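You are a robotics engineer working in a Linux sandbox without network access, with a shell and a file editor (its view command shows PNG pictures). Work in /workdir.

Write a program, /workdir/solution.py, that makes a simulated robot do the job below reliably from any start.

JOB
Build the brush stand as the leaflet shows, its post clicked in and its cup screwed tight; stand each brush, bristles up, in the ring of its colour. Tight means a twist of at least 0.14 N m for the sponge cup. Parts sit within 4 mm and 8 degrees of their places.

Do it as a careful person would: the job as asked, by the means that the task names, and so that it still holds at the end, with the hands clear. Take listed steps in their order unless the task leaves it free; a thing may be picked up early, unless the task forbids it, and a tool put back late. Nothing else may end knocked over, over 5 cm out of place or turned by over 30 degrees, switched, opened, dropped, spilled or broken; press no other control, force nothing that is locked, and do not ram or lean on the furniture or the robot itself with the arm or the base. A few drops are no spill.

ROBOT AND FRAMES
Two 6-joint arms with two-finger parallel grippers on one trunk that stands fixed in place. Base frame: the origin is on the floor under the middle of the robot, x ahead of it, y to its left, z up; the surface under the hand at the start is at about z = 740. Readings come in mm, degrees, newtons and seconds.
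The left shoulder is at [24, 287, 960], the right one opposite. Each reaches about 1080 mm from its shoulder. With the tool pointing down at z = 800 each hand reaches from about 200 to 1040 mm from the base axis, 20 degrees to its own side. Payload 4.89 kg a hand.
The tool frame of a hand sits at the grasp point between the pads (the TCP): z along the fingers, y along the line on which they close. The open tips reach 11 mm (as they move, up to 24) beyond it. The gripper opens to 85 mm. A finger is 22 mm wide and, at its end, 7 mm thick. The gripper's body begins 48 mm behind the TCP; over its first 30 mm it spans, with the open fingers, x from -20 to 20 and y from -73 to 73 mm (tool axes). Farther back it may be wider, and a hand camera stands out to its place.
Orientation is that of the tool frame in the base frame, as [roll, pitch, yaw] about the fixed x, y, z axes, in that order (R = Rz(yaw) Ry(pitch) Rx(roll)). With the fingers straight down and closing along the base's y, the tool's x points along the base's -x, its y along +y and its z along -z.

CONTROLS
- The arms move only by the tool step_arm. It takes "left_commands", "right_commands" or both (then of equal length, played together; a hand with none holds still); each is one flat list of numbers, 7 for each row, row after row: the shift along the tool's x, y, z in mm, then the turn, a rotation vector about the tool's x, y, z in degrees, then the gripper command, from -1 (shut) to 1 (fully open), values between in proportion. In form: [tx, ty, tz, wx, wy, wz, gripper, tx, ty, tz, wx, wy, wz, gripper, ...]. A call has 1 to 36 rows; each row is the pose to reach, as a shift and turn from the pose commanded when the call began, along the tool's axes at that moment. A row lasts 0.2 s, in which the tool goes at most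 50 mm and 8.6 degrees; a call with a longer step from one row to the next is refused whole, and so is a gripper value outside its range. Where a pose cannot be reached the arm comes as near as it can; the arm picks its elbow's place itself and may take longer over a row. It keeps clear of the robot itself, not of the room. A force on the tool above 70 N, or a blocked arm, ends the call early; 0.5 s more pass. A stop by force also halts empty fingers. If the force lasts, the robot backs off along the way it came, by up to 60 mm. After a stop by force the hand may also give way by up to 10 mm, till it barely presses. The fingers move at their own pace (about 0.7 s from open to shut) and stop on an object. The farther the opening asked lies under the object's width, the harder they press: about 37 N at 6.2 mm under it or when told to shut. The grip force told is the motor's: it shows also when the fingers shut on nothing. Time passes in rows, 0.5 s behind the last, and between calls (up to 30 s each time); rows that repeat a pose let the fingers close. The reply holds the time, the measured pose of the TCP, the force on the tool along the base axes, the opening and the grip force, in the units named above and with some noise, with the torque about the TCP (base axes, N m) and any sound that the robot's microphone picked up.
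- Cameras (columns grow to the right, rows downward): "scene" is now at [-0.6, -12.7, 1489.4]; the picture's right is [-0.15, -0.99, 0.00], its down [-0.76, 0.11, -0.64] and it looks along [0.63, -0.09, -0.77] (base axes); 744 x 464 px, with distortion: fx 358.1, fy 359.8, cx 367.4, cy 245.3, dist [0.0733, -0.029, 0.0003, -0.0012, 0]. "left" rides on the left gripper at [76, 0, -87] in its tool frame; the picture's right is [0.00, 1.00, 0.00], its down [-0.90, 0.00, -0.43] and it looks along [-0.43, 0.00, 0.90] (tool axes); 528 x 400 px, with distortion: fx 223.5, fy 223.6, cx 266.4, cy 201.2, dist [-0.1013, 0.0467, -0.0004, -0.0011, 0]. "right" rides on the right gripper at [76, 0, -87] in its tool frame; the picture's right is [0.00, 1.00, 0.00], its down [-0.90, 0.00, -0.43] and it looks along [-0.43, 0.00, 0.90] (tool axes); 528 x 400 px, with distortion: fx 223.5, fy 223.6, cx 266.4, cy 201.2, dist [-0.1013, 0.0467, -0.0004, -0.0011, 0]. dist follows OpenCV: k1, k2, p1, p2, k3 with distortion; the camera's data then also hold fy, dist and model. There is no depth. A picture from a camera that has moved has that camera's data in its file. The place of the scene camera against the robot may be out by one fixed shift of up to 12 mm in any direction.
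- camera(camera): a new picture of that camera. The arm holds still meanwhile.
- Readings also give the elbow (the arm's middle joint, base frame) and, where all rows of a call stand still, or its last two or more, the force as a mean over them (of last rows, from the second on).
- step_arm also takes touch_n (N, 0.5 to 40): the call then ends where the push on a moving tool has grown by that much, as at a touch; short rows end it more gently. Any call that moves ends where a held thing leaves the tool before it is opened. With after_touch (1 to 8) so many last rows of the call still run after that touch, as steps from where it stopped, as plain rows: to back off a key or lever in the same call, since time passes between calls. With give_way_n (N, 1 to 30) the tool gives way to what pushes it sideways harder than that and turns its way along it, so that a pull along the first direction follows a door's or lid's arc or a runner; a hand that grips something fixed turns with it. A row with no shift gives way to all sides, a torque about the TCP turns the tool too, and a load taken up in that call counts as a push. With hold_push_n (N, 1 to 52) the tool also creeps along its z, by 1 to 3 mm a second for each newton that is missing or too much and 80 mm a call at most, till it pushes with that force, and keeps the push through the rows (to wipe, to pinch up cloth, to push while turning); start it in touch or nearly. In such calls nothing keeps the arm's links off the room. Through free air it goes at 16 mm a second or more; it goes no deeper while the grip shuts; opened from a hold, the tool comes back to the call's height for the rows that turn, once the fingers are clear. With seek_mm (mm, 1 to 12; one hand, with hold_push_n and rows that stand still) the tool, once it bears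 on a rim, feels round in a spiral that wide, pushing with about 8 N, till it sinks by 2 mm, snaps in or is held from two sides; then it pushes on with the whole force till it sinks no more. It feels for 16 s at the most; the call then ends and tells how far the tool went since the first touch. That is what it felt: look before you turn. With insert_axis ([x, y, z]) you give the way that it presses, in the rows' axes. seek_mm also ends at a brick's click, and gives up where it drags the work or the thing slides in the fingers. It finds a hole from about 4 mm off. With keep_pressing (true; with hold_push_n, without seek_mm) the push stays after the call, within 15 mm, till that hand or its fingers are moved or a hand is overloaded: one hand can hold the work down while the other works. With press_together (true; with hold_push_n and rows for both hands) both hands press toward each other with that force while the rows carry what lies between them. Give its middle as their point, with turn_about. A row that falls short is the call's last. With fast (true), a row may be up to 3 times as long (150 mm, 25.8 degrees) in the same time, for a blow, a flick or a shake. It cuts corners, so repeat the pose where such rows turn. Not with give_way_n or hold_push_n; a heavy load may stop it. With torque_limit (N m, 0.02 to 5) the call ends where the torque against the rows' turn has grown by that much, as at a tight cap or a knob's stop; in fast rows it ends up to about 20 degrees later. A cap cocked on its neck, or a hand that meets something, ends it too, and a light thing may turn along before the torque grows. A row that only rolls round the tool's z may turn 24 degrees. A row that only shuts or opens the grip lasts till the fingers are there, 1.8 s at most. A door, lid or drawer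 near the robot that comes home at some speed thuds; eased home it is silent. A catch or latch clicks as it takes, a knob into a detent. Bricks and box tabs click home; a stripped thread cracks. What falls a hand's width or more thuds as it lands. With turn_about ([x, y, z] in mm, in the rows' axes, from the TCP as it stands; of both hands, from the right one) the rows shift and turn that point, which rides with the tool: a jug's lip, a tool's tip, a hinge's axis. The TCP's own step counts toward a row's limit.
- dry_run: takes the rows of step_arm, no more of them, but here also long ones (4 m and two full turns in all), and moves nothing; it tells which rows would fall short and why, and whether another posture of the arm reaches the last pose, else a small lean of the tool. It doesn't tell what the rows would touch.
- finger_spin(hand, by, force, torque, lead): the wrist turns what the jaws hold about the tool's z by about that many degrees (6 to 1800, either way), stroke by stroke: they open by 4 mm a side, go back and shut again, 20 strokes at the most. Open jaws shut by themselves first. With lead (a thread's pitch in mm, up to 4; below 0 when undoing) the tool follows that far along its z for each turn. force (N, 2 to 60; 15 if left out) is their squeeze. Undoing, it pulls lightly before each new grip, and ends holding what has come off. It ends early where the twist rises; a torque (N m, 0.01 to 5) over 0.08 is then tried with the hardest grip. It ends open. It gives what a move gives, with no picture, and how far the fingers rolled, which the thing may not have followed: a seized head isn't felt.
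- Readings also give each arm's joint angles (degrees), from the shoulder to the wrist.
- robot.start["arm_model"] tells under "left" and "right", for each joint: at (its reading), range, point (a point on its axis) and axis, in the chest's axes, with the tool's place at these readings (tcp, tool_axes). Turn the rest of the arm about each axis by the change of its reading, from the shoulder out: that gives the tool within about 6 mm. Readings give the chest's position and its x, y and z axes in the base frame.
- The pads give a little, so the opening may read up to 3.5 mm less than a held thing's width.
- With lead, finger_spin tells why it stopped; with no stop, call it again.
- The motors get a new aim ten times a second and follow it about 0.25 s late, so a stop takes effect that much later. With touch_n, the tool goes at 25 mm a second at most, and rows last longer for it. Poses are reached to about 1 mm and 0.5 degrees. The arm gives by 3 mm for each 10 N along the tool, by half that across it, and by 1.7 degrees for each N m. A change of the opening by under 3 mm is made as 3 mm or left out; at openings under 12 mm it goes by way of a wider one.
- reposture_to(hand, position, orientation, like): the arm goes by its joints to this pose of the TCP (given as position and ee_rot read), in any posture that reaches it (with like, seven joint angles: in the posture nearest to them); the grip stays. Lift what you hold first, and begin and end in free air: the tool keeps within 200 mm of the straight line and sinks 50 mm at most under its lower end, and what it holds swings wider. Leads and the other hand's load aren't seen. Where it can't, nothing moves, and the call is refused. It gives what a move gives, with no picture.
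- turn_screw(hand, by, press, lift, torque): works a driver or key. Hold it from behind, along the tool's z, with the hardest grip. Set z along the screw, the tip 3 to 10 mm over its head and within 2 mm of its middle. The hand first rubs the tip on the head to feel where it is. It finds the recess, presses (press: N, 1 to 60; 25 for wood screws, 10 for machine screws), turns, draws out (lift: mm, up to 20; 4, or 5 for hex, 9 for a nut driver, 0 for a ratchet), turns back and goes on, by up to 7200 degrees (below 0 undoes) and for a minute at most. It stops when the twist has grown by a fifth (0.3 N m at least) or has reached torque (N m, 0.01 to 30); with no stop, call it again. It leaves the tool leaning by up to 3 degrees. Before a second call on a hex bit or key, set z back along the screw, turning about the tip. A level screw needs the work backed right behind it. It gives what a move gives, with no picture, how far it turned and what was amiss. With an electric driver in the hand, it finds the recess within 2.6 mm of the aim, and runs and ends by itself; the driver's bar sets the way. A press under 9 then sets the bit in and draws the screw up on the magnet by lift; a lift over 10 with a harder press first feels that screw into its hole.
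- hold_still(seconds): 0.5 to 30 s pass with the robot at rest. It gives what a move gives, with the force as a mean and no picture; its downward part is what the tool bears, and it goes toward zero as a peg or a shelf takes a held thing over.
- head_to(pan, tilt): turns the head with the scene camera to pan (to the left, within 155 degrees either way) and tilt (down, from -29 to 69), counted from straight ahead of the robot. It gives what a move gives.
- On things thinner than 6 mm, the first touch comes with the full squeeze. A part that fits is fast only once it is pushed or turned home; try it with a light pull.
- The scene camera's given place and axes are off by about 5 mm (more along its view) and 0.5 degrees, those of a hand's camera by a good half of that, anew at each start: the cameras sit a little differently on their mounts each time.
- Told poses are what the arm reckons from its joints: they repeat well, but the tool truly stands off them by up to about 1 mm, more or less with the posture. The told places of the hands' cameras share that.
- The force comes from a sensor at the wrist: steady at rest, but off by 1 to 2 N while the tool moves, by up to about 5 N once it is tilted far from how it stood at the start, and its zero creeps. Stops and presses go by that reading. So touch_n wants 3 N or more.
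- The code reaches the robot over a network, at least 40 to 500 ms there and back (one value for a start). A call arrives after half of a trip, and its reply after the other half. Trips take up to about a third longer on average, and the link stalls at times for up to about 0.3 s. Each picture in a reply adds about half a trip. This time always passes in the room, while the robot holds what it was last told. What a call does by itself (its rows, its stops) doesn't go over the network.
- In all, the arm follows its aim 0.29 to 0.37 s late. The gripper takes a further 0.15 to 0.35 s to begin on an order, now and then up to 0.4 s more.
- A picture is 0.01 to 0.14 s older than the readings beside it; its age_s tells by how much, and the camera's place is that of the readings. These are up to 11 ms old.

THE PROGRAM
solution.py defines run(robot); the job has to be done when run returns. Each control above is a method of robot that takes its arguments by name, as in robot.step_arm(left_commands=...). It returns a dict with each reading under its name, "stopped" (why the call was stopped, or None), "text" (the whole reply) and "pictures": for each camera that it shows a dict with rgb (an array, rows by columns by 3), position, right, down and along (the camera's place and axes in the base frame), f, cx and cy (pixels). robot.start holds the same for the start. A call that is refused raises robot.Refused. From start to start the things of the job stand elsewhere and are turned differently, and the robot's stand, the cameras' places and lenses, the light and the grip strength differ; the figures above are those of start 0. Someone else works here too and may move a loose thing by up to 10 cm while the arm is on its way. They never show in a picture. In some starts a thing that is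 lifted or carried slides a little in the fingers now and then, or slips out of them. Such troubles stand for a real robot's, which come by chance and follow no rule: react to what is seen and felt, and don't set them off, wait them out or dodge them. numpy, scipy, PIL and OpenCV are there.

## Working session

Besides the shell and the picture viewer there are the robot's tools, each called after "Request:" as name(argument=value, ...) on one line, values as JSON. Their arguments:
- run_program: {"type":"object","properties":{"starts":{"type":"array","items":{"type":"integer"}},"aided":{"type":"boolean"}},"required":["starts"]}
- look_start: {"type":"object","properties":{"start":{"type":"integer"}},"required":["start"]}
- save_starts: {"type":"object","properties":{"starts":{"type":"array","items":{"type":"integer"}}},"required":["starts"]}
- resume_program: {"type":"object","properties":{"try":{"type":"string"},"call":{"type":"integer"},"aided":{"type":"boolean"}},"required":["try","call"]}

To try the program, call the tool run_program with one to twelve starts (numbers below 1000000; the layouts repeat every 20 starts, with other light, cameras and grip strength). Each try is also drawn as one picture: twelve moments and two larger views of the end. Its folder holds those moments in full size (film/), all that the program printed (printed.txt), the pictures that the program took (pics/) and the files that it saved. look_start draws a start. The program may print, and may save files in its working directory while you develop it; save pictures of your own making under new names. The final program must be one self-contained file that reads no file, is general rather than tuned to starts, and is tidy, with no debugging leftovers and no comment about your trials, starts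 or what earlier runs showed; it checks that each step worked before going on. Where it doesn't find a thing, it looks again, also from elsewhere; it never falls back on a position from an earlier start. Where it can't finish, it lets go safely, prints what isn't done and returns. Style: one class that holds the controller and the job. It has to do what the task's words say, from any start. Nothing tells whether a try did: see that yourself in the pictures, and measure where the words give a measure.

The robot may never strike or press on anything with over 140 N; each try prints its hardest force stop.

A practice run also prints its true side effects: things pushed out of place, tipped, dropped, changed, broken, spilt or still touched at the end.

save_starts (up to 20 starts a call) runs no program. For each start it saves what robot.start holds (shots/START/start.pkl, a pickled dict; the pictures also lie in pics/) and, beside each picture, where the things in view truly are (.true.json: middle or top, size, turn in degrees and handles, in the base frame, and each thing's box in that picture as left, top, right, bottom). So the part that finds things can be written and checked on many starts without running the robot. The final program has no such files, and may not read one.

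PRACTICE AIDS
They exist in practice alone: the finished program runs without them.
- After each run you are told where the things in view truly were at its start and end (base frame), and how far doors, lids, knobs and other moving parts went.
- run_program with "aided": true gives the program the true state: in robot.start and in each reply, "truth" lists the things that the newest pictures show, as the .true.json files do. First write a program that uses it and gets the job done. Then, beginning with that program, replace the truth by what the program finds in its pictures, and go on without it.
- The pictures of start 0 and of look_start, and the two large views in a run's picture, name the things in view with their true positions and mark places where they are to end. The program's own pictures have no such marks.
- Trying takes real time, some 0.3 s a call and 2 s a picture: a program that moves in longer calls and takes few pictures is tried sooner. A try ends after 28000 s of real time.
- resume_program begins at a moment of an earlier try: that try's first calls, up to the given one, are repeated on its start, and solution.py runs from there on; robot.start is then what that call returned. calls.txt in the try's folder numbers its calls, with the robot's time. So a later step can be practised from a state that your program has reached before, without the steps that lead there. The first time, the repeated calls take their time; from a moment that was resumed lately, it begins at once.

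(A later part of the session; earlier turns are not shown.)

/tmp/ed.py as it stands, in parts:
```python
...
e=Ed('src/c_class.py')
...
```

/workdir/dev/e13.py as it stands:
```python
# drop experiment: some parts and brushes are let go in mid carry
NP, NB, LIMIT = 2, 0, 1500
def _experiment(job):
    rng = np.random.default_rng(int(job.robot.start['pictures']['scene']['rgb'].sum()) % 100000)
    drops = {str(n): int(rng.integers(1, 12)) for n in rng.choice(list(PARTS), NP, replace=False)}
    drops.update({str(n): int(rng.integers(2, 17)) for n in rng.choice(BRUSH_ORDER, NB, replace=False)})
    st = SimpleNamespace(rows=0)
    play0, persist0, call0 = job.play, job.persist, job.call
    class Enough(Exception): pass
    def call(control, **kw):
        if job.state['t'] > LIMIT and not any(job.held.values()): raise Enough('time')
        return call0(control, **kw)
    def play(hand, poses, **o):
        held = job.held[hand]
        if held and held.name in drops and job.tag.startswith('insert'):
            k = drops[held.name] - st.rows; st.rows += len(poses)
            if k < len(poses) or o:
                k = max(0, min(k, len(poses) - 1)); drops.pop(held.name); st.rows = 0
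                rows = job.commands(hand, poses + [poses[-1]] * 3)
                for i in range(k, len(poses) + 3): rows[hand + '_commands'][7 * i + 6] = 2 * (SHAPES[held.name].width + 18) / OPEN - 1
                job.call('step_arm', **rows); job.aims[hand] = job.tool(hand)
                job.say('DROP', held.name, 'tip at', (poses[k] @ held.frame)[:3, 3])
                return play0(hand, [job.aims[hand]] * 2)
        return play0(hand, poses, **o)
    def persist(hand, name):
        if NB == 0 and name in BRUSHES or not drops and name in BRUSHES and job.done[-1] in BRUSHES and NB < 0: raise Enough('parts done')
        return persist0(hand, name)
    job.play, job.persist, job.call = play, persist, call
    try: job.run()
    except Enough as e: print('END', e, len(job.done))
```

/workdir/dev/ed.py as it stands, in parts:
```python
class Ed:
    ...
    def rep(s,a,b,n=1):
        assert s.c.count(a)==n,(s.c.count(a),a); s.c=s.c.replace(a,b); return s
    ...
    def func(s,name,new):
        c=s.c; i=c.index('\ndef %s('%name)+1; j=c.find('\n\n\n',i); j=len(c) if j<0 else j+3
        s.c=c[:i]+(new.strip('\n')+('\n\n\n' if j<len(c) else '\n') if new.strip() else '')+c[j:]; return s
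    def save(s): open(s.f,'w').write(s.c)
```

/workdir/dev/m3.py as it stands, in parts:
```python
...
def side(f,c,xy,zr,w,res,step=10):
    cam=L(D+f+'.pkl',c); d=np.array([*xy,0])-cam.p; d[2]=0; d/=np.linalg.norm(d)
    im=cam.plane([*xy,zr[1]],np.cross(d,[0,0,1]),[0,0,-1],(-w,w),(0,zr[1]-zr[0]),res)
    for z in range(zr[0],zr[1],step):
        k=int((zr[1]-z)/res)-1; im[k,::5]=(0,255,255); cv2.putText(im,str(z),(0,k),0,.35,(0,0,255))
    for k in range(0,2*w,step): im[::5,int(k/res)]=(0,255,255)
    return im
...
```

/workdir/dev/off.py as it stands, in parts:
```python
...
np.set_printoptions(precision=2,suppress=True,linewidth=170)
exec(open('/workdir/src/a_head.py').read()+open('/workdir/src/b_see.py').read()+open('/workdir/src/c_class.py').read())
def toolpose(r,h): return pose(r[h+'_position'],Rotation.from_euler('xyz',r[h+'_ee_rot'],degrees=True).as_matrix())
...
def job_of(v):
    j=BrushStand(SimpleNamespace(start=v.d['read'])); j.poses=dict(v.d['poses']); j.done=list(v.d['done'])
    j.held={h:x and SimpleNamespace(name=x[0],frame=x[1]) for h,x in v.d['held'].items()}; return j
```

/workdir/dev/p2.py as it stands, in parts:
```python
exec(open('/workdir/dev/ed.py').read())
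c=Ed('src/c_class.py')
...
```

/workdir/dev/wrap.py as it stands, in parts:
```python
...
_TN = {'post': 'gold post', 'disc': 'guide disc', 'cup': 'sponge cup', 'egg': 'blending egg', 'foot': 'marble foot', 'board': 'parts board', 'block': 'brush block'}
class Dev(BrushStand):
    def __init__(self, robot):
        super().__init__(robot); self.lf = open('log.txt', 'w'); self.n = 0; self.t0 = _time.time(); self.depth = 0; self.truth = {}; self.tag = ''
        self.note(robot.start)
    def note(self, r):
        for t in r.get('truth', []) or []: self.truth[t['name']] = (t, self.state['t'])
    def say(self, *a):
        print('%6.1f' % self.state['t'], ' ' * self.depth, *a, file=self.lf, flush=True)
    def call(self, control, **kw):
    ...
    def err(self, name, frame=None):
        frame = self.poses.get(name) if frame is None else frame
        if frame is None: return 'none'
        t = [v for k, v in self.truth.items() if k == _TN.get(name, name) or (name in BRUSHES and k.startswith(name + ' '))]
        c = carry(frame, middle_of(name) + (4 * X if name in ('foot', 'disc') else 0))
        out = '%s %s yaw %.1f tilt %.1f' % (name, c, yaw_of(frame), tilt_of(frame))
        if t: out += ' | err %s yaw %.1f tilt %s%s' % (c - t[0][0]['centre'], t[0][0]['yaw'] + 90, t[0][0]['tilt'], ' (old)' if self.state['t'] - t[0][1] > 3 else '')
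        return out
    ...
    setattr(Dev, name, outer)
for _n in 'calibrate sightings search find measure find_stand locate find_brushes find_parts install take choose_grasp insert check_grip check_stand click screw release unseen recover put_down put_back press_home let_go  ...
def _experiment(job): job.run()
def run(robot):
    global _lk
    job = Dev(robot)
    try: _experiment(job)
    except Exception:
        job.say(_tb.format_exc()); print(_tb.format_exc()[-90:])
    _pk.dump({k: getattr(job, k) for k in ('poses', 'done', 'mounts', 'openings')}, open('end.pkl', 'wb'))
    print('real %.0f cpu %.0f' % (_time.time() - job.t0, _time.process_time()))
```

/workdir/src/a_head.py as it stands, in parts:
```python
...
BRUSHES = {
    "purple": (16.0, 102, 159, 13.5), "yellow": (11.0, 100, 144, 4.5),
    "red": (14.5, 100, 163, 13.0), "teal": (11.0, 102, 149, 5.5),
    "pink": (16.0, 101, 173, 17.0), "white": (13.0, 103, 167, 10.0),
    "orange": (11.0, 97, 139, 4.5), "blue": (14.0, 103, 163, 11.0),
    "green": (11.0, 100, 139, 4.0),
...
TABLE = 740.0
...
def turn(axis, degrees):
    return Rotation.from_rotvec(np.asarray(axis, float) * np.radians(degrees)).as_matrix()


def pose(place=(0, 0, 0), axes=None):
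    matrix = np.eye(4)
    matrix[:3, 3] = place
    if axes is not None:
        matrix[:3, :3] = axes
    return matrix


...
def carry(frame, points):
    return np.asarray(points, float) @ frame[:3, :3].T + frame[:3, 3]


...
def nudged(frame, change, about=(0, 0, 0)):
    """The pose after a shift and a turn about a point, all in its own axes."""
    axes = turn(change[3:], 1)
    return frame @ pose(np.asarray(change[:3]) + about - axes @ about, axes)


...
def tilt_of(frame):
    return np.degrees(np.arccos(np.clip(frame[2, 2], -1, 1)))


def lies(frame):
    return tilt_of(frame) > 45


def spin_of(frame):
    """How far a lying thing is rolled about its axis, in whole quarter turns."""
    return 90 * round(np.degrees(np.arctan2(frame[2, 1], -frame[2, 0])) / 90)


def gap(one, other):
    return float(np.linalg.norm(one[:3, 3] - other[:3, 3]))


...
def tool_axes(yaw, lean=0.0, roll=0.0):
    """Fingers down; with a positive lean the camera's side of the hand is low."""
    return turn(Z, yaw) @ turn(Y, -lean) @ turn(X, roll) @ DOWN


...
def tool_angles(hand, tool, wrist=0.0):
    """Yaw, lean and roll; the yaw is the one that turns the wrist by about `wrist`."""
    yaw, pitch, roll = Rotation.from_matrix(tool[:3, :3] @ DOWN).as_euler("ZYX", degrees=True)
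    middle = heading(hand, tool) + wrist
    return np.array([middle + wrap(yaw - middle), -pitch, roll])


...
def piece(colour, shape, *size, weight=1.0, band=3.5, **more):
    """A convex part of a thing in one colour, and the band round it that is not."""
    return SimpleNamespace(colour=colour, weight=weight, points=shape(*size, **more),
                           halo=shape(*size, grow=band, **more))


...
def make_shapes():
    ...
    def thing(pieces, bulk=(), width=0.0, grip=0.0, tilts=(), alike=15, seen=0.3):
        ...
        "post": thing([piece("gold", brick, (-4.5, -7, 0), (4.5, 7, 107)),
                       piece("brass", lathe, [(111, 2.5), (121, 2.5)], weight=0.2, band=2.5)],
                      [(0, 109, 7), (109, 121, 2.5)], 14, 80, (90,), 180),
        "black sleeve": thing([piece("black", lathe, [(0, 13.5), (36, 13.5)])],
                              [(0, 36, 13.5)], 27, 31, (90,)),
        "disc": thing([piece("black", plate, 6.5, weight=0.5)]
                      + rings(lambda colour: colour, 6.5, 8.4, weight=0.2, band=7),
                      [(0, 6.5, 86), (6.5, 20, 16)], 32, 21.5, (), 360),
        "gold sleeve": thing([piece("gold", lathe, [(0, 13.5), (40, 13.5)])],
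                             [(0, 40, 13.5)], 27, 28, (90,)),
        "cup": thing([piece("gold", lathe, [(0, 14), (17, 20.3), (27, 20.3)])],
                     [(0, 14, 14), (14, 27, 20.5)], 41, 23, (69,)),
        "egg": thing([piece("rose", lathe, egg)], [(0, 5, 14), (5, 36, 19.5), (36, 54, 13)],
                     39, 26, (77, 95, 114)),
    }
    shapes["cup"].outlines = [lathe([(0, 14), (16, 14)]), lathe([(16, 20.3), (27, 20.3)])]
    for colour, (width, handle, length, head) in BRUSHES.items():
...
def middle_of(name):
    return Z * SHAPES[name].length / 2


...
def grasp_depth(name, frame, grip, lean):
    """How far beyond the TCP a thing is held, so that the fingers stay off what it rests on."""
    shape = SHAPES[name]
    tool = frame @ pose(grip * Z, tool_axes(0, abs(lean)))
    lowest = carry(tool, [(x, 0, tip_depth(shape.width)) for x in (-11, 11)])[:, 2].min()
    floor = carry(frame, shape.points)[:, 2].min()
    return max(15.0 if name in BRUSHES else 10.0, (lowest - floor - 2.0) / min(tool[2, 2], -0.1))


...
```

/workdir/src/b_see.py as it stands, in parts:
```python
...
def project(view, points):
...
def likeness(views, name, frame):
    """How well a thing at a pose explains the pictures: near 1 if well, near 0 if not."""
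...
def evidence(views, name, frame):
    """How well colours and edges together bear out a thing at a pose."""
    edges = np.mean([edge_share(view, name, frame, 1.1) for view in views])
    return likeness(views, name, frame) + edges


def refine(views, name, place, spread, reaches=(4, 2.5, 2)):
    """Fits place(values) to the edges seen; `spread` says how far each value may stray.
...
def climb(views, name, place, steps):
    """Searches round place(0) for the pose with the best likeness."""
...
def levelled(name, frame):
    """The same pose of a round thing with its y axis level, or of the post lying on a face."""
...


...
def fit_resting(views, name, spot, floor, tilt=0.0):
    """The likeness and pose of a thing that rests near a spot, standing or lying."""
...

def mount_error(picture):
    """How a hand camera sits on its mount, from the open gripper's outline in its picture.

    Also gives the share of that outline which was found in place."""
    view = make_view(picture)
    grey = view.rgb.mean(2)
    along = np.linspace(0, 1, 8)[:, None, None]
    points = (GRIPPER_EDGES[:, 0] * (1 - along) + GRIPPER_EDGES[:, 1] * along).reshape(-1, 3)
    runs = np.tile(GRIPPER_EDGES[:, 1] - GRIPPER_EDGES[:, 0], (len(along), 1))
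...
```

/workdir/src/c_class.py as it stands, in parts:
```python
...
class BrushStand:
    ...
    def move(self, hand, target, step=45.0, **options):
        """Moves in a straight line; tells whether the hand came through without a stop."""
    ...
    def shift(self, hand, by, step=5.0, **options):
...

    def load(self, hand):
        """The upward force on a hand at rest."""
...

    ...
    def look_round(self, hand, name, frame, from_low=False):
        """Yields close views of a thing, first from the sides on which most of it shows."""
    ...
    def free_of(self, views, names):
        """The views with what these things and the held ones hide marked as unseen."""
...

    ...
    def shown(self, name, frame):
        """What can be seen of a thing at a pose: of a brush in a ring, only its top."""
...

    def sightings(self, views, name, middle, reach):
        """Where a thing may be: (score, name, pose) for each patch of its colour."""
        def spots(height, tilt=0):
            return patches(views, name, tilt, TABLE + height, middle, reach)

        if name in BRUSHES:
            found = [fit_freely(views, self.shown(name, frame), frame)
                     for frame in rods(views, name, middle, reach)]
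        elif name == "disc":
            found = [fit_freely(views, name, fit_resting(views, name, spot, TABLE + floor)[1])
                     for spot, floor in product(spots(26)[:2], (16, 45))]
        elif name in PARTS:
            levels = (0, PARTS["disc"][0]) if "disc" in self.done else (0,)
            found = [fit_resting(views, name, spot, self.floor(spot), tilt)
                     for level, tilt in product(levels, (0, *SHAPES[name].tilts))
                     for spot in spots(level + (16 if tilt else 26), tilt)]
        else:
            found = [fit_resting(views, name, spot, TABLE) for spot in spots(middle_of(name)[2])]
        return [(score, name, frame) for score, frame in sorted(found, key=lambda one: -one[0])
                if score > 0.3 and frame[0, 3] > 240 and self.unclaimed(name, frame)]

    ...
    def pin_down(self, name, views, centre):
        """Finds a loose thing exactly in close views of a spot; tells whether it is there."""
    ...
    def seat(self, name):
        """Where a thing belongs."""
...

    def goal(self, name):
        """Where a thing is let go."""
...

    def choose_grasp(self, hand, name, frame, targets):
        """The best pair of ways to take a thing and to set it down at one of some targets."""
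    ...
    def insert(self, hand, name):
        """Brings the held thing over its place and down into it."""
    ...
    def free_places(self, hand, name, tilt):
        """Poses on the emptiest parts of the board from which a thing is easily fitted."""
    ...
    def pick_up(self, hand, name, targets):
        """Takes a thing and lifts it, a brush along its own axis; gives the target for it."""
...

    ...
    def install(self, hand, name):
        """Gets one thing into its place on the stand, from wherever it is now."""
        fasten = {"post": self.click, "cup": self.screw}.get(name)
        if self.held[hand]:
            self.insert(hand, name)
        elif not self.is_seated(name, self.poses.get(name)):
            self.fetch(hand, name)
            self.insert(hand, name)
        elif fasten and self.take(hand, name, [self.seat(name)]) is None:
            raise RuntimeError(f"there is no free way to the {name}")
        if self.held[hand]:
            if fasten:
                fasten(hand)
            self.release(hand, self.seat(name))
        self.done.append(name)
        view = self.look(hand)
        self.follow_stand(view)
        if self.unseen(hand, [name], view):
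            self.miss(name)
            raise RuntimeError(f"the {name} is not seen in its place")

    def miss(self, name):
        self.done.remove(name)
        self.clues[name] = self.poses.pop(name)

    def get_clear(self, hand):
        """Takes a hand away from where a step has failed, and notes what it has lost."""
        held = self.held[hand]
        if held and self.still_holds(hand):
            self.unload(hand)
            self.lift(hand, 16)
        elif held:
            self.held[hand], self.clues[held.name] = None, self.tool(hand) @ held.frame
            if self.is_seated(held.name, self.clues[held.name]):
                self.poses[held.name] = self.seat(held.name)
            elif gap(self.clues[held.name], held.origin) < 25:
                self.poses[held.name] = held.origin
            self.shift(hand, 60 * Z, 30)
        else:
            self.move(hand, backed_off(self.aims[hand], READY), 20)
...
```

```bash
cd /workdir && cat > dev/p3.py <<'E'
exec(open('/workdir/dev/ed.py').read())
a=Ed('src/a_head.py')
a.rep("return tilt_of(frame) > 45","return tilt_of(frame) > 55")
a.rep('''        "gold sleeve": thing(''','''        "bare disc": thing([piece("black", plate, 6.5)]),
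        "gold sleeve": thing(''')
a.rep('''pose(grip * Z, tool_axes(0, abs(lean)))''','''pose(grip * Z, tool_axes(-spin_of(frame), abs(lean)))''')
a.rep('''max(15.0 if name in BRUSHES else 10.0,''','''max(15.0 if lean else 10.0,''')
a.save()
b=Ed('src/b_see.py')
b.func('fit_freely','''
def free_moves(name, frame):
    """place(x, y, z, roll, pitch, spin): a thing moved in its own axes, about its middle."""
    return lambda values: nudged(frame, np.append(values, 0)[:6], middle_of(name))


def fit_freely(views, name, frame, *steps):
    """The evidence and pose of a thing that is near a pose, at any slant."""
    for size in steps:
        frame = climb(views, name, free_moves(name, frame), size)[1]
    frame = refine(views, name, free_moves(name, frame), [4] * len(size))
    return evidence(views, name, frame), frame if name == "disc" else levelled(name, frame)


def fit_disc(views, spot):
    """The evidence and pose of the disc near a spot, flat or propped up on some side."""
    starts = [pose((*spot[:2], TABLE + 16))]
    starts += [pose((*spot[:2], TABLE + 50), turn(axis, 25)) for axis in (X, Y, -X, -Y)]
    fits = [climb(views, "bare disc", free_moves("bare disc", start), (10, 10, 15, 12, 12))
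            for start in starts]
    frame = max(fits, key=lambda fit: fit[0])[1]
    frame = max((frame @ pose(axes=turn(Z, yaw)) for yaw in range(0, 360, 10)),
                key=lambda trial: likeness(views, "disc", trial))
    return fit_freely(views, "disc", frame, (6, 6, 12, 8, 8, 6), (3, 3, 5, 4, 4, 3))
''')
b.save()
c=Ed('src/c_class.py')
c.rep('''fit_freely(views, self.shown(name, frame), frame)''','''fit_freely(views, self.shown(name, frame), frame, (3, 3, 6, 3, 3))''')
c.rep('''            found = [fit_freely(views, name, fit_resting(views, name, spot, TABLE + floor)[1])
                     for spot, floor in product(spots(26)[:2], (16, 45))]''','''            found = [fit_disc(views, spot) for spot in spots(35)[:2]]''')
c.save()
E
python3 dev/p3.py; cat > dev/t36.py <<'E'
# egg-in-cup tilt fit on logged views
exec(open('/workdir/dev/off.py').read())
import os
def good(r):
    out=[]
    for f in sorted(glob.glob(f'/workdir/runs/{r}/v/*.pkl')):
        D=pickle.load(open(f,'rb'))
        if 'egg' not in D['done'] or D['camera']=='scene' or len(D['done'])>10: continue
        v=load(r,int(f[-7:-4])); j=job_of(v); c=carry(j.seat('egg'),35*Z); e=v.frame[:3,3]-c; px=project(v,c)
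        if 40<px[0]<490 and 40<px[1]<360 and v.seen[int(px[1]),int(px[0])]==1 and np.linalg.norm(e)<400: out.append((v,np.degrees(np.arctan2(-e[1],-e[0])),np.linalg.norm(e),np.degrees(np.arcsin(e[2]/np.linalg.norm(e)))))
    return out
for r in ('023_start135','027_start181','023_start127','023_start133','023_start137','025_start162','025_start171','025_start172','021_start125','021_start130'):
    G=good(r); v0=G[0][0]; j=job_of(v0); T=v0.d['truth']['blending egg']
    G=[G[0]]+sorted(G[1:],key=lambda g:-abs(np.sin(np.radians(g[1]-G[0][1]))))[:1]
    vs=j.free_of([g[0] for g in G],['cup']); t=time.time()
    s,f=fit_freely(vs,'egg',j.seat('egg'),(2,2,2,10,10))
    def place(v): return nudged(j.seat('egg'),np.array([0,0,0,*v,0]),15*Z)
    s2,f2=climb(vs,'egg',place,(10,10))
    print(r,[np.round(g[1:]).tolist() for g in G],'true',T['tilt'],'free %.2f tilt %.1f'%(s,tilt_of(f)),carry(f,middle_of('egg'))-T['centre'],'| pivot %.2f tilt %.1f'%(s2,tilt_of(f2)),'%.1fs'%(time.time()-t))
E
python3 dev/t36.py
```

```text
023_start135 [[-30.0, 174.0, 18.0], [54.0, 167.0, 38.0]] true 10 free 1.50 tilt 9.8 [ 0.3  -0.1   0.83] | pivot 0.82 tilt 6.3 0.1s
027_start181 [[-31.0, 173.0, 27.0]] true 53 free 0.70 tilt 6.4 [ 7.48 -4.37 -0.28] | pivot 0.77 tilt 16.5 0.1s
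023_start127 [[-15.0, 174.0, 65.0], [-81.0, 154.0, 8.0]] true 0 free 1.18 tilt 2.4 [ 0.63 -0.14 -0.55] | pivot 0.90 tilt 2.5 0.1s
023_start133 [[-29.0, 176.0, 64.0], [-95.0, 166.0, 8.0]] true 0 free 1.20 tilt 7.4 [-0.84 -1.56 -0.18] | pivot 0.80 tilt 11.2 0.1s
023_start137 [[-30.0, 179.0, 17.0], [82.0, 337.0, -3.0]] true 0 free 1.23 tilt 2.4 [-2.34  0.89  0.84] | pivot 0.88 tilt 0.9 0.1s
025_start162 [[-27.0, 167.0, 62.0], [-102.0, 126.0, -21.0]] true 0 free 1.21 tilt 1.3 [0.64 0.87 0.31] | pivot 0.66 tilt 3.9 0.1s
025_start171 [[-29.0, 175.0, 65.0], [64.0, 207.0, 47.0]] true 0 free 1.15 tilt 4.8 [ 0.77 -0.29  0.4 ] | pivot 0.81 tilt 2.4 0.1s
025_start172 [[-31.0, 173.0, 64.0], [59.0, 158.0, 47.0]] true 0 free 1.27 tilt 0.7 [ 0.12  0.25 -0.23] | pivot 0.91 tilt 1.2 0.1s
021_start125 [[-30.0, 175.0, 64.0], [-96.0, 157.0, 7.0]] true 0 free 1.20 tilt 4.7 [-0.81 -1.1   0.52] | pivot 0.94 tilt 5.0 0.1s
021_start130 [[-30.0, 176.0, -3.0], [-95.0, 161.0, 8.0]] true 0 free 1.67 tilt 0.2 [-0.4  -0.58 -0.24] | pivot 0.92 tilt 6.0 0.1s
```

```bash
cd /workdir && cat > dev/p4.py <<'E'
exec(open('/workdir/dev/ed.py').read())
b=Ed('src/b_see.py')
b.rep('''def mount_error(picture):''','''def fit_egg(views, seat):
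    """The pose of the egg in the cup, upright or leaning to some side."""
    starts = [nudged(seat, np.append(5 * Z, 40 * axis), 13 * Z) for axis in (X, Y, -X, -Y)]
    fits = [fit_freely(views, "egg", start, (2, 2, 2, 10, 10)) for start in [seat] + starts]
    return max(fits, key=lambda fit: fit[0])[1]


def mount_error(picture):''').save()
c=Ed('src/c_class.py')
c.rep('''            raise RuntimeError(f"the {name} is not seen in its place")
''','''            raise RuntimeError(f"the {name} is not seen in its place")
        if name == "egg":
            self.right_egg(hand)

    def right_egg(self, hand):
        """Looks at the egg in the cup from round about, and sets it in anew while it leans."""
        for limit in (5, 6.5, 8):
            seat = self.seat("egg")
            views = list(islice(self.look_round(hand, "egg", seat, from_low=True), 3))
            frame = fit_egg(self.free_of(views, ["cup"]), seat)
            if tilt_of(frame) < limit:
                return
            self.done.remove("egg")
            self.poses["egg"] = frame
            if limit == 8 or self.pick_up(hand, "egg", [seat]) is None:
                raise RuntimeError("the egg leans in the cup")
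            self.insert(hand, "egg")
            self.release(hand, self.seat("egg"))
            self.done.append("egg")
''').save()
E
python3 dev/p4.py
sed -i "s/fetch set_aside make_room'/fetch set_aside make_room right_egg'/" dev/wrap.py
cat >> dev/wrap.py <<'E'
_fit_egg = fit_egg
def fit_egg(views, seat):
    f = _fit_egg(views, seat); _job[0].say('EGG', len(views), _job[0].err('egg', f)); return f
E
sed -i 's/^    job = Dev(robot)/    job = Dev(robot); _job[:] = [job]/; s/^class Dev(BrushStand):/_job = []\nclass Dev(BrushStand):/' dev/wrap.py
cat > dev/e14.py <<'E'
# part drops as in e13, with chosen things; the egg is first set in leaning
exec_plan = {3: {'post': 2}, 13: {'post': 7}, 11: {'disc': 10}, 0: {'disc': 5}, 1: {'egg': 8}}
E
python3 - <<'E'
s=open('/workdir/dev/e13.py').read()
s=s.replace("NP, NB, LIMIT = 2, 0, 1500","NP, NB, LIMIT = 1, 0, 1500")
s=s.replace("    st = SimpleNamespace(rows=0)","""    st = SimpleNamespace(rows=0, lean=float(rng.choice([12, 16, 25, 40])))
    drops = {str(rng.choice(['post', 'post', 'disc'])): int(rng.integers(1, 9))}
    release0 = job.release
    def release(hand, place):
        if job.held[hand].name == 'egg' and st.lean and gap(place, job.seat('egg')) < 1:
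            job.shift(hand, 4 * Z); h = job.held[hand]; a = job.aims[hand]
            c = carry(a @ h.frame, 15 * Z); T = pose(c, turn(a[:3, 1], st.lean if tool_angles(hand, a)[1] > 20 else -st.lean)) @ pose(-c)
            job.move(hand, T @ a); job.shift(hand, -6 * Z, 1, touch_n=3); job.say('LEAN', st.lean); st.lean = 0
        release0(hand, place)
    job.release = release""")
open('/workdir/dev/e14.py','w').write(s)
E
./build.sh dev e14; python3 - <<'E'
exec(open('/workdir/dev/off.py').read())
for r,n in (('027_start183',28),('027_start213',28)):
    v=load(r,n); j=job_of(v); vs=[load(r,k) for k in (26,27,28)]; c=carry(j.poses.pop('post'),60*Z); j.pin_down('post',vs,c)
    j.route=lambda *a: True
    for tg in ([j.goal('post')], j.free_places('left','post',90)):
        w=tg and j.choose_grasp('left','post',j.poses['post'],tg); print(r,len(tg),w and [(round(x.cost,2),tool_angles('left',x.tool),x.opening,x.grip) for x in w])
E
```

```text
1922 solution.py
027_start183 1 [(np.float64(1.15), array([-89.83, -45.16,   0.  ]), 33.0, 80), (np.float64(0.58), array([-89.86,  45.  ,  -0.  ]), 33.0, 80)]
027_start183 1 [(np.float64(1.05), array([-89.83,  14.84,   0.  ]), 33.0, 80), (np.float64(1.03), array([-120.,   15.,    0.]), 33.0, 80)]
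027_start213 1 [(np.float64(1.23), array([-91.88, -24.09,   0.  ]), 33.0, 80), (np.float64(0.59), array([-89.97,  65.  ,  -0.  ]), 33.0, 80)]
027_start213 0 []
```

Request:
run_program(starts=[203,233,211,220,221,206,230,235], aided=true)

```text
start 203: the program ran to its end; ended at 647 s after 386 calls; force stops 0; side effects: none; picture: runs/028_start203/film.png
truly, at the start (base frame, mm): black sleeve middle [582.0, 180.0, 774.0], turned -113.0 degrees; guide disc middle [739.0, 257.0, 766.0], turned -99.0 degrees; gold sleeve middle [809.0, 112.0, 776.0], turned 133.0 degrees; blending egg middle [561.0, 120.0, 783.0], turned -90.0 degrees; pink powder brush middle [732.0, -304.0, 832.0], turned -89.0 degrees; teal crease brush middle [581.0, -246.0, 820.0], turned -89.0 degrees; red blush brush middle [656.0, -245.0, 828.0], turned -89.0 degrees; yellow shadow brush middle [583.0, -366.0, 818.0], turned -89.0 degrees; purple buffing brush middle [658.0, -365.0, 826.0], turned -89.0 degrees; green brow brush middle [657.0, -305.0, 816.0], turned -89.0 degrees; blue contour brush middle [733.0, -364.0, 828.0], turned -89.0 degrees; orange smudge brush middle [582.0, -306.0, 816.0], turned -89.0 degrees; white highlight brush middle [731.0, -244.0, 830.0], turned -89.0 degrees; gold post middle [623.0, 268.0, 805.0], turned -90.0 degrees; sponge cup middle [686.0, 119.0, 769.0], turned 69.0 degrees; parts board middle [676.0, 190.0, 748.0], turned -90.0 degrees
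truly, at the end (base frame, mm): guide disc middle [676.0, -49.0, 808.0], turned -90.0 degrees; gold sleeve middle [672.0, -49.0, 838.0], turned 112.0 degrees; blending egg middle [673.0, -49.0, 905.0], turned -104.0 degrees; pink powder brush middle [732.0, -304.0, 832.0], turned -89.0 degrees; teal crease brush middle [581.0, -246.0, 820.0], turned -89.0 degrees; red blush brush middle [656.0, -245.0, 828.0], turned -89.0 degrees; yellow shadow brush middle [583.0, -366.0, 818.0], turned -89.0 degrees; purple buffing brush middle [658.0, -365.0, 826.0], turned -89.0 degrees; green brow brush middle [657.0, -305.0, 816.0], turned -89.0 degrees; blue contour brush middle [733.0, -364.0, 828.0], turned -89.0 degrees; orange smudge brush middle [582.0, -306.0, 816.0], turned -89.0 degrees; white highlight brush middle [731.0, -244.0, 830.0], turned -89.0 degrees; sponge cup middle [672.0, -49.0, 872.0], turned 59.0 degrees; marble foot middle [676.0, -49.0, 751.0], turned -90.0 degrees; brush block middle [657.0, -306.0, 758.0], turned -89.0 degrees; purple pyjama shorts middle [710.0, -911.0, 773.0], its own corners (two of the hem, then the upper outer ends) [[659.0, -902.0, 741.0], [666.0, -1022.0, 741.0], [774.0, -1034.0, 745.0], [800.0, -885.0, 743.0]], the middle of its top edge [729.0, -989.0, 741.0], 18% lying open
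Trouble: the post left the fingers.
END parts done 6
real 418 cpu 38

start 233: the program ran to its end; ended at 890 s after 781 calls; force stops 0; side effects: none; picture: runs/028_start233/film.png
truly, at the start (base frame, mm): black sleeve middle [483.0, 326.0, 754.0], turned 32.0 degrees; guide disc middle [678.0, 173.0, 766.0], turned -95.0 degrees; gold sleeve middle [564.0, 112.0, 776.0], turned -95.0 degrees; blending egg middle [506.0, 117.0, 783.0], turned -95.0 degrees; pink powder brush middle [668.0, -282.0, 832.0], turned -83.0 degrees; teal crease brush middle [512.0, -240.0, 820.0], turned -83.0 degrees; red blush brush middle [586.0, -232.0, 828.0], turned -83.0 degrees; yellow shadow brush middle [526.0, -360.0, 818.0], turned -83.0 degrees; purple buffing brush middle [600.0, -351.0, 826.0], turned -83.0 degrees; green brow brush middle [593.0, -291.0, 816.0], turned -83.0 degrees; blue contour brush middle [675.0, -342.0, 828.0], turned -83.0 degrees; orange smudge brush middle [519.0, -300.0, 816.0], turned -83.0 degrees; white highlight brush middle [661.0, -223.0, 830.0], turned -83.0 degrees; gold post middle [580.0, 259.0, 805.0], turned -95.0 degrees; sponge cup middle [543.0, 179.0, 769.0], turned -95.0 degrees; parts board middle [626.0, 177.0, 748.0], turned -95.0 degrees
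truly, at the end (base frame, mm): black sleeve middle [483.0, 326.0, 754.0], turned 32.0 degrees; guide disc middle [678.0, 173.0, 766.0], turned -95.0 degrees; gold sleeve middle [567.0, 229.0, 776.0], turned -35.0 degrees; blending egg middle [506.0, 117.0, 783.0], turned -95.0 degrees; pink powder brush middle [668.0, -282.0, 832.0], turned -83.0 degrees; teal crease brush middle [512.0, -240.0, 820.0], turned -83.0 degrees; red blush brush middle [586.0, -232.0, 828.0], turned -83.0 degrees; yellow shadow brush middle [526.0, -360.0, 818.0], turned -83.0 degrees; purple buffing brush middle [600.0, -351.0, 826.0], turned -83.0 degrees; green brow brush middle [593.0, -291.0, 816.0], turned -83.0 degrees; blue contour brush middle [675.0, -342.0, 828.0], turned -83.0 degrees; orange smudge brush middle [519.0, -300.0, 816.0], turned -83.0 degrees; white highlight brush middle [661.0, -223.0, 830.0], turned -83.0 degrees; gold post middle [593.0, 49.0, 768.0], turned -70.0 degrees; sponge cup middle [543.0, 179.0, 769.0], turned -95.0 degrees; purple pyjama shorts middle [660.0, -911.0, 773.0], its own corners (two of the hem, then the upper outer ends) [[609.0, -903.0, 741.0], [615.0, -1022.0, 741.0], [724.0, -1035.0, 745.0], [749.0, -885.0, 743.0]], the middle of its top edge [678.0, -990.0, 741.0], 18% lying open
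Trouble: the post left the fingers.
Trouble: there is no free way to take the post.
Trouble: there is no free way to take the post.
Trouble: there is no free way to take the post.
Trouble: there is no free way to take the post.
Trouble: there is no free way to take the post.
Trouble: there is no free way to take the post.
Trouble: there is no free way to take the post.
Trouble: there is no free way to take the post.
Trouble: there is no free way to take the post.
Stopped: the post could not be put in its place.
Not in place: post, black sleeve, disc, gold sleeve, cup, egg, purple, green, yellow, red, teal, pink, white, orange, blue.
real 565 cpu 123

start 211: the program ran to its end; ended at 562 s after 379 calls; force stops 0; side effects: none; picture: runs/028_start211/film.png
truly, at the start (base frame, mm): black sleeve middle [609.0, 214.0, 774.0], turned -95.0 degrees; guide disc middle [728.0, 190.0, 766.0], turned -90.0 degrees; gold sleeve middle [586.0, 116.0, 776.0], turned 122.0 degrees; blending egg middle [553.0, 172.0, 783.0], turned 71.0 degrees; pink powder brush middle [717.0, -303.0, 832.0], turned -89.0 degrees; teal crease brush middle [566.0, -245.0, 820.0], turned -89.0 degrees; red blush brush middle [641.0, -244.0, 828.0], turned -89.0 degrees; yellow shadow brush middle [568.0, -365.0, 818.0], turned -89.0 degrees; purple buffing brush middle [643.0, -364.0, 826.0], turned -89.0 degrees; green brow brush middle [642.0, -304.0, 816.0], turned -89.0 degrees; blue contour brush middle [718.0, -363.0, 828.0], turned -89.0 degrees; orange smudge brush middle [567.0, -305.0, 816.0], turned -89.0 degrees; white highlight brush middle [716.0, -243.0, 830.0], turned -89.0 degrees; gold post middle [623.0, 268.0, 805.0], turned -90.0 degrees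; sponge cup middle [551.0, 291.0, 769.0], turned 58.0 degrees; parts board middle [676.0, 190.0, 748.0], turned -90.0 degrees
truly, at the end (base frame, mm): guide disc middle [675.0, -50.0, 808.0], turned -90.0 degrees; gold sleeve middle [671.0, -50.0, 838.0], turned 107.0 degrees; blending egg middle [673.0, -51.0, 905.0], turned 56.0 degrees; pink powder brush middle [717.0, -303.0, 832.0], turned -89.0 degrees; teal crease brush middle [566.0, -245.0, 820.0], turned -89.0 degrees; red blush brush middle [641.0, -244.0, 828.0], turned -89.0 degrees; yellow shadow brush middle [568.0, -365.0, 818.0], turned -89.0 degrees; purple buffing brush middle [643.0, -364.0, 826.0], turned -89.0 degrees; green brow brush middle [642.0, -304.0, 816.0], turned -89.0 degrees; blue contour brush middle [718.0, -363.0, 828.0], turned -89.0 degrees; orange smudge brush middle [567.0, -305.0, 816.0], turned -89.0 degrees; white highlight brush middle [716.0, -243.0, 830.0], turned -89.0 degrees; sponge cup middle [672.0, -50.0, 872.0], turned 32.0 degrees; marble foot middle [676.0, -50.0, 751.0], turned -90.0 degrees; brush block middle [642.0, -304.0, 758.0], turned -89.0 degrees; purple pyjama shorts middle [710.0, -911.0, 773.0], its own corners (two of the hem, then the upper outer ends) [[659.0, -903.0, 741.0], [665.0, -1022.0, 741.0], [774.0, -1035.0, 745.0], [799.0, -885.0, 743.0]], the middle of its top edge [728.0, -990.0, 741.0], 18% lying open
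Trouble: the disc left the fingers.
END parts done 6
real 384 cpu 38

start 220: the program ran to its end; ended at 1501 s after 1363 calls; force stops 0; side effects: none; picture: runs/028_start220/film.png
truly, at the start (base frame, mm): black sleeve middle [475.0, 265.0, 774.0], turned -143.0 degrees; guide disc middle [630.0, 183.0, 766.0], turned -90.0 degrees; gold sleeve middle [521.0, 113.0, 776.0], turned -90.0 degrees; blending egg middle [463.0, 113.0, 783.0], turned -90.0 degrees; pink powder brush middle [650.0, -292.0, 832.0], turned -86.0 degrees; teal crease brush middle [496.0, -242.0, 820.0], turned -86.0 degrees; red blush brush middle [571.0, -237.0, 828.0], turned -86.0 degrees; yellow shadow brush middle [504.0, -362.0, 818.0], turned -86.0 degrees; purple buffing brush middle [579.0, -357.0, 826.0], turned -86.0 degrees; green brow brush middle [575.0, -297.0, 816.0], turned -86.0 degrees; blue contour brush middle [654.0, -352.0, 828.0], turned -86.0 degrees; orange smudge brush middle [500.0, -302.0, 816.0], turned -86.0 degrees; white highlight brush middle [645.0, -232.0, 830.0], turned -86.0 degrees; gold post middle [525.0, 261.0, 805.0], turned -90.0 degrees; sponge cup middle [495.0, 178.0, 769.0], turned -90.0 degrees; brush block middle [574.0, -297.0, 758.0], turned -86.0 degrees
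truly, at the end (base frame, mm): black sleeve middle [475.0, 265.0, 774.0], turned -143.0 degrees; guide disc middle [630.0, 183.0, 766.0], turned -90.0 degrees; gold sleeve middle [512.0, 111.0, 776.0], turned -102.0 degrees; blending egg middle [463.0, 113.0, 783.0], turned -90.0 degrees; pink powder brush middle [650.0, -292.0, 832.0], turned -86.0 degrees; teal crease brush middle [496.0, -242.0, 820.0], turned -86.0 degrees; red blush brush middle [571.0, -237.0, 828.0], turned -86.0 degrees; green brow brush middle [575.0, -297.0, 816.0], turned -86.0 degrees; orange smudge brush middle [500.0, -302.0, 816.0], turned -86.0 degrees; white highlight brush middle [645.0, -232.0, 830.0], turned -86.0 degrees; gold post middle [533.0, 111.0, 760.0], turned -166.0 degrees; sponge cup middle [493.0, 179.0, 769.0], turned -91.0 degrees; brush stand leaflet middle [840.0, -38.0, 873.0], turned -88.0 degrees; marble foot middle [576.0, -50.0, 751.0], turned -90.0 degrees; parts board middle [578.0, 183.0, 748.0], turned -90.0 degrees; brush block middle [574.0, -297.0, 758.0], turned -86.0 degrees
Trouble: the post left the fingers.
Trouble: the post was not found.
Trouble: the post was not found.
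Trouble: the post was not found.
Trouble: the post was not found.
Trouble: the post was not found.
Trouble: the post was not found.
END time 0
real 879 cpu 157

start 221: the program ran to its end; ended at 683 s after 472 calls; force stops 0; side effects: none; picture: runs/028_start221/film.png
truly, at the start (base frame, mm): black sleeve middle [446.0, 270.0, 774.0], turned 137.0 degrees; guide disc middle [634.0, 233.0, 766.0], turned -91.0 degrees; gold sleeve middle [495.0, 239.0, 776.0], turned 170.0 degrees; blending egg middle [466.0, 167.0, 783.0], turned -91.0 degrees; pink powder brush middle [620.0, -222.0, 832.0], turned -85.0 degrees; teal crease brush middle [465.0, -175.0, 820.0], turned -85.0 degrees; red blush brush middle [540.0, -169.0, 828.0], turned -85.0 degrees; yellow shadow brush middle [475.0, -294.0, 818.0], turned -85.0 degrees; purple buffing brush middle [550.0, -288.0, 826.0], turned -85.0 degrees; green brow brush middle [545.0, -228.0, 816.0], turned -85.0 degrees; blue contour brush middle [625.0, -282.0, 828.0], turned -85.0 degrees; orange smudge brush middle [470.0, -235.0, 816.0], turned -85.0 degrees; white highlight brush middle [615.0, -162.0, 830.0], turned -85.0 degrees; gold post middle [531.0, 313.0, 805.0], turned -91.0 degrees; sponge cup middle [440.0, 365.0, 758.0], turned 44.0 degrees; parts board middle [582.0, 234.0, 748.0], turned -91.0 degrees
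truly, at the end (base frame, mm): guide disc middle [575.0, 1.0, 808.0], turned -90.0 degrees; gold sleeve middle [570.0, 1.0, 838.0], turned 126.0 degrees; blending egg middle [570.0, 1.0, 905.0], turned -111.0 degrees; pink powder brush middle [620.0, -222.0, 832.0], turned -85.0 degrees; teal crease brush middle [465.0, -175.0, 820.0], turned -85.0 degrees; red blush brush middle [540.0, -169.0, 828.0], turned -85.0 degrees; yellow shadow brush middle [475.0, -294.0, 818.0], turned -85.0 degrees; purple buffing brush middle [550.0, -288.0, 826.0], turned -85.0 degrees; green brow brush middle [545.0, -228.0, 816.0], turned -85.0 degrees; blue contour brush middle [625.0, -282.0, 828.0], turned -85.0 degrees; orange smudge brush middle [470.0, -235.0, 816.0], turned -85.0 degrees; white highlight brush middle [615.0, -162.0, 830.0], turned -85.0 degrees; sponge cup middle [571.0, 1.0, 872.0], turned -85.0 degrees; brush block middle [545.0, -229.0, 758.0], turned -85.0 degrees; marble foot middle [575.0, 1.0, 751.0], turned -90.0 degrees; purple pyjama shorts middle [610.0, -861.0, 773.0], its own corners (two of the hem, then the upper outer ends) [[559.0, -852.0, 741.0], [566.0, -972.0, 741.0], [674.0, -984.0, 745.0], [700.0, -835.0, 743.0]], the middle of its top edge [629.0, -939.0, 741.0], 18% lying open
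Trouble: the post left the fingers.
END parts done 6
real 445 cpu 46

start 206: the program ran to its end; ended at 571 s after 384 calls; force stops 0; side effects: none; picture: runs/028_start206/film.png
truly, at the start (base frame, mm): black sleeve middle [456.0, 168.0, 774.0], turned 132.0 degrees; guide disc middle [623.0, 108.0, 766.0], turned -84.0 degrees; gold sleeve middle [438.0, 88.0, 776.0], turned -113.0 degrees; blending egg middle [465.0, 20.0, 783.0], turned -84.0 degrees; pink powder brush middle [642.0, -376.0, 832.0], turned -88.0 degrees; teal crease brush middle [490.0, -321.0, 820.0], turned -88.0 degrees; red blush brush middle [565.0, -318.0, 828.0], turned -88.0 degrees; yellow shadow brush middle [494.0, -441.0, 818.0], turned -88.0 degrees; purple buffing brush middle [569.0, -438.0, 826.0], turned -88.0 degrees; green brow brush middle [567.0, -378.0, 816.0], turned -88.0 degrees; blue contour brush middle [644.0, -436.0, 828.0], turned -88.0 degrees; orange smudge brush middle [492.0, -381.0, 816.0], turned -88.0 degrees; white highlight brush middle [640.0, -316.0, 830.0], turned -88.0 degrees; gold post middle [510.0, 174.0, 805.0], turned -84.0 degrees; sponge cup middle [489.0, 88.0, 769.0], turned -84.0 degrees; brush block middle [567.0, -379.0, 758.0], turned -88.0 degrees
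truly, at the end (base frame, mm): guide disc middle [576.0, -150.0, 808.0], turned -90.0 degrees; gold sleeve middle [572.0, -149.0, 838.0], turned -144.0 degrees; blending egg middle [573.0, -150.0, 905.0], turned -102.0 degrees; pink powder brush middle [642.0, -376.0, 832.0], turned -88.0 degrees; teal crease brush middle [490.0, -321.0, 820.0], turned -88.0 degrees; red blush brush middle [565.0, -318.0, 828.0], turned -88.0 degrees; yellow shadow brush middle [494.0, -441.0, 818.0], turned -88.0 degrees; purple buffing brush middle [569.0, -438.0, 826.0], turned -88.0 degrees; green brow brush middle [567.0, -378.0, 816.0], turned -88.0 degrees; blue contour brush middle [644.0, -436.0, 828.0], turned -88.0 degrees; orange smudge brush middle [492.0, -381.0, 816.0], turned -88.0 degrees; white highlight brush middle [640.0, -316.0, 830.0], turned -88.0 degrees; sponge cup middle [572.0, -150.0, 872.0], turned -66.0 degrees; marble foot middle [576.0, -150.0, 751.0], turned -90.0 degrees; parts board middle [571.0, 102.0, 748.0], turned -84.0 degrees; purple pyjama shorts middle [610.0, -1011.0, 773.0], its own corners (two of the hem, then the upper outer ends) [[559.0, -1002.0, 741.0], [566.0, -1122.0, 741.0], [674.0, -1134.0, 745.0], [700.0, -985.0, 743.0]], the middle of its top edge [629.0, -1089.0, 741.0], 18% lying open
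Trouble: the post left the fingers.
END parts done 6
real 394 cpu 39

start 230: the program ran to its end; ended at 640 s after 438 calls; force stops 0; side effects: none; picture: runs/028_start230/film.png
truly, at the start (base frame, mm): black sleeve middle [435.0, 218.0, 774.0], turned -16.0 degrees; guide disc middle [581.0, 162.0, 766.0], turned -89.0 degrees; gold sleeve middle [473.0, 90.0, 776.0], turned -89.0 degrees; blending egg middle [334.0, 98.0, 757.0], turned -94.0 degrees; pink powder brush middle [584.0, -343.0, 832.0], turned -96.0 degrees; teal crease brush middle [441.0, -268.0, 820.0], turned -96.0 degrees; red blush brush middle [515.0, -275.0, 828.0], turned -96.0 degrees; yellow shadow brush middle [428.0, -387.0, 818.0], turned -96.0 degrees; purple buffing brush middle [503.0, -395.0, 826.0], turned -96.0 degrees; green brow brush middle [509.0, -335.0, 816.0], turned -96.0 degrees; blue contour brush middle [577.0, -403.0, 828.0], turned -96.0 degrees; orange smudge brush middle [434.0, -327.0, 816.0], turned -96.0 degrees; white highlight brush middle [590.0, -283.0, 830.0], turned -96.0 degrees; gold post middle [474.0, 238.0, 805.0], turned -89.0 degrees; sponge cup middle [446.0, 155.0, 769.0], turned -89.0 degrees; parts board middle [529.0, 161.0, 748.0], turned -89.0 degrees
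truly, at the end (base frame, mm): guide disc middle [526.0, -99.0, 808.0], turned -90.0 degrees; gold sleeve middle [522.0, -99.0, 838.0], turned -89.0 degrees; blending egg middle [522.0, -99.0, 905.0], turned 49.0 degrees; pink powder brush middle [584.0, -343.0, 832.0], turned -96.0 degrees; teal crease brush middle [441.0, -268.0, 820.0], turned -96.0 degrees; red blush brush middle [515.0, -275.0, 828.0], turned -96.0 degrees; yellow shadow brush middle [428.0, -387.0, 818.0], turned -96.0 degrees; purple buffing brush middle [503.0, -395.0, 826.0], turned -96.0 degrees; green brow brush middle [509.0, -335.0, 816.0], turned -96.0 degrees; blue contour brush middle [577.0, -403.0, 828.0], turned -96.0 degrees; orange smudge brush middle [434.0, -327.0, 816.0], turned -96.0 degrees; white highlight brush middle [590.0, -283.0, 830.0], turned -96.0 degrees; sponge cup middle [522.0, -100.0, 872.0], turned -100.0 degrees; marble foot middle [526.0, -100.0, 751.0], turned -90.0 degrees; brush block middle [509.0, -335.0, 758.0], turned -96.0 degrees; purple pyjama shorts middle [560.0, -961.0, 773.0], its own corners (two of the hem, then the upper outer ends) [[509.0, -952.0, 741.0], [516.0, -1072.0, 741.0], [624.0, -1084.0, 745.0], [650.0, -935.0, 743.0]], the middle of its top edge [579.0, -1039.0, 741.0], 18% lying open
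Trouble: the post left the fingers.
END parts done 6
real 453 cpu 57

start 235: the program ran to its end; ended at 781 s after 623 calls; force stops 0; side effects: none; picture: runs/028_start235/film.png
truly, at the start (base frame, mm): black sleeve middle [493.0, 282.0, 774.0], turned 111.0 degrees; guide disc middle [637.0, 208.0, 766.0], turned -87.0 degrees; gold sleeve middle [532.0, 132.0, 776.0], turned -87.0 degrees; blending egg middle [409.0, 137.0, 761.0], turned -79.0 degrees; pink powder brush middle [623.0, -277.0, 832.0], turned -88.0 degrees; teal crease brush middle [472.0, -221.0, 820.0], turned -88.0 degrees; red blush brush middle [547.0, -219.0, 828.0], turned -88.0 degrees; yellow shadow brush middle [475.0, -341.0, 818.0], turned -88.0 degrees; purple buffing brush middle [550.0, -339.0, 826.0], turned -88.0 degrees; green brow brush middle [548.0, -279.0, 816.0], turned -88.0 degrees; blue contour brush middle [625.0, -337.0, 828.0], turned -88.0 degrees; orange smudge brush middle [473.0, -281.0, 816.0], turned -88.0 degrees; white highlight brush middle [621.0, -217.0, 830.0], turned -88.0 degrees; gold post middle [528.0, 280.0, 805.0], turned -87.0 degrees; sponge cup middle [458.0, 202.0, 769.0], turned 93.0 degrees; brush block middle [548.0, -279.0, 758.0], turned -88.0 degrees
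truly, at the end (base frame, mm): black sleeve middle [493.0, 282.0, 774.0], turned 111.0 degrees; guide disc middle [637.0, 208.0, 766.0], turned -87.0 degrees; gold sleeve middle [489.0, 190.0, 769.0], turned 57.0 degrees; blending egg middle [409.0, 137.0, 761.0], turned -79.0 degrees; pink powder brush middle [623.0, -277.0, 832.0], turned -88.0 degrees; teal crease brush middle [472.0, -221.0, 820.0], turned -88.0 degrees; red blush brush middle [547.0, -219.0, 828.0], turned -88.0 degrees; yellow shadow brush middle [475.0, -341.0, 818.0], turned -88.0 degrees; purple buffing brush middle [550.0, -339.0, 826.0], turned -88.0 degrees; green brow brush middle [548.0, -279.0, 816.0], turned -88.0 degrees; blue contour brush middle [625.0, -337.0, 828.0], turned -88.0 degrees; orange smudge brush middle [473.0, -281.0, 816.0], turned -88.0 degrees; white highlight brush middle [621.0, -217.0, 830.0], turned -88.0 degrees; gold post middle [554.0, 64.0, 744.0], turned 121.0 degrees; sponge cup middle [451.0, 206.0, 769.0], turned 93.0 degrees; purple pyjama shorts middle [610.0, -911.0, 773.0], its own corners (two of the hem, then the upper outer ends) [[559.0, -903.0, 741.0], [565.0, -1022.0, 741.0], [674.0, -1035.0, 745.0], [699.0, -885.0, 743.0]], the middle of its top edge [628.0, -990.0, 741.0], 18% lying open
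Trouble: the post left the fingers.
Trouble: the gold sleeve is not where it was.
Trouble: there is no free way to take the post.
Trouble: there is no free way to take the post.
Trouble: there is no free way to take the post.
Trouble: there is no free way to take the post.
Trouble: there is no free way to take the post.
Trouble: there is no free way to take the post.
Trouble: there is no free way to take the post.
Trouble: there is no free way to take the post.
Stopped: the post could not be put in its place.
Not in place: post, black sleeve, disc, gold sleeve, cup, egg, purple, green, yellow, red, teal, pink, white, orange, blue.
real 463 cpu 97
```

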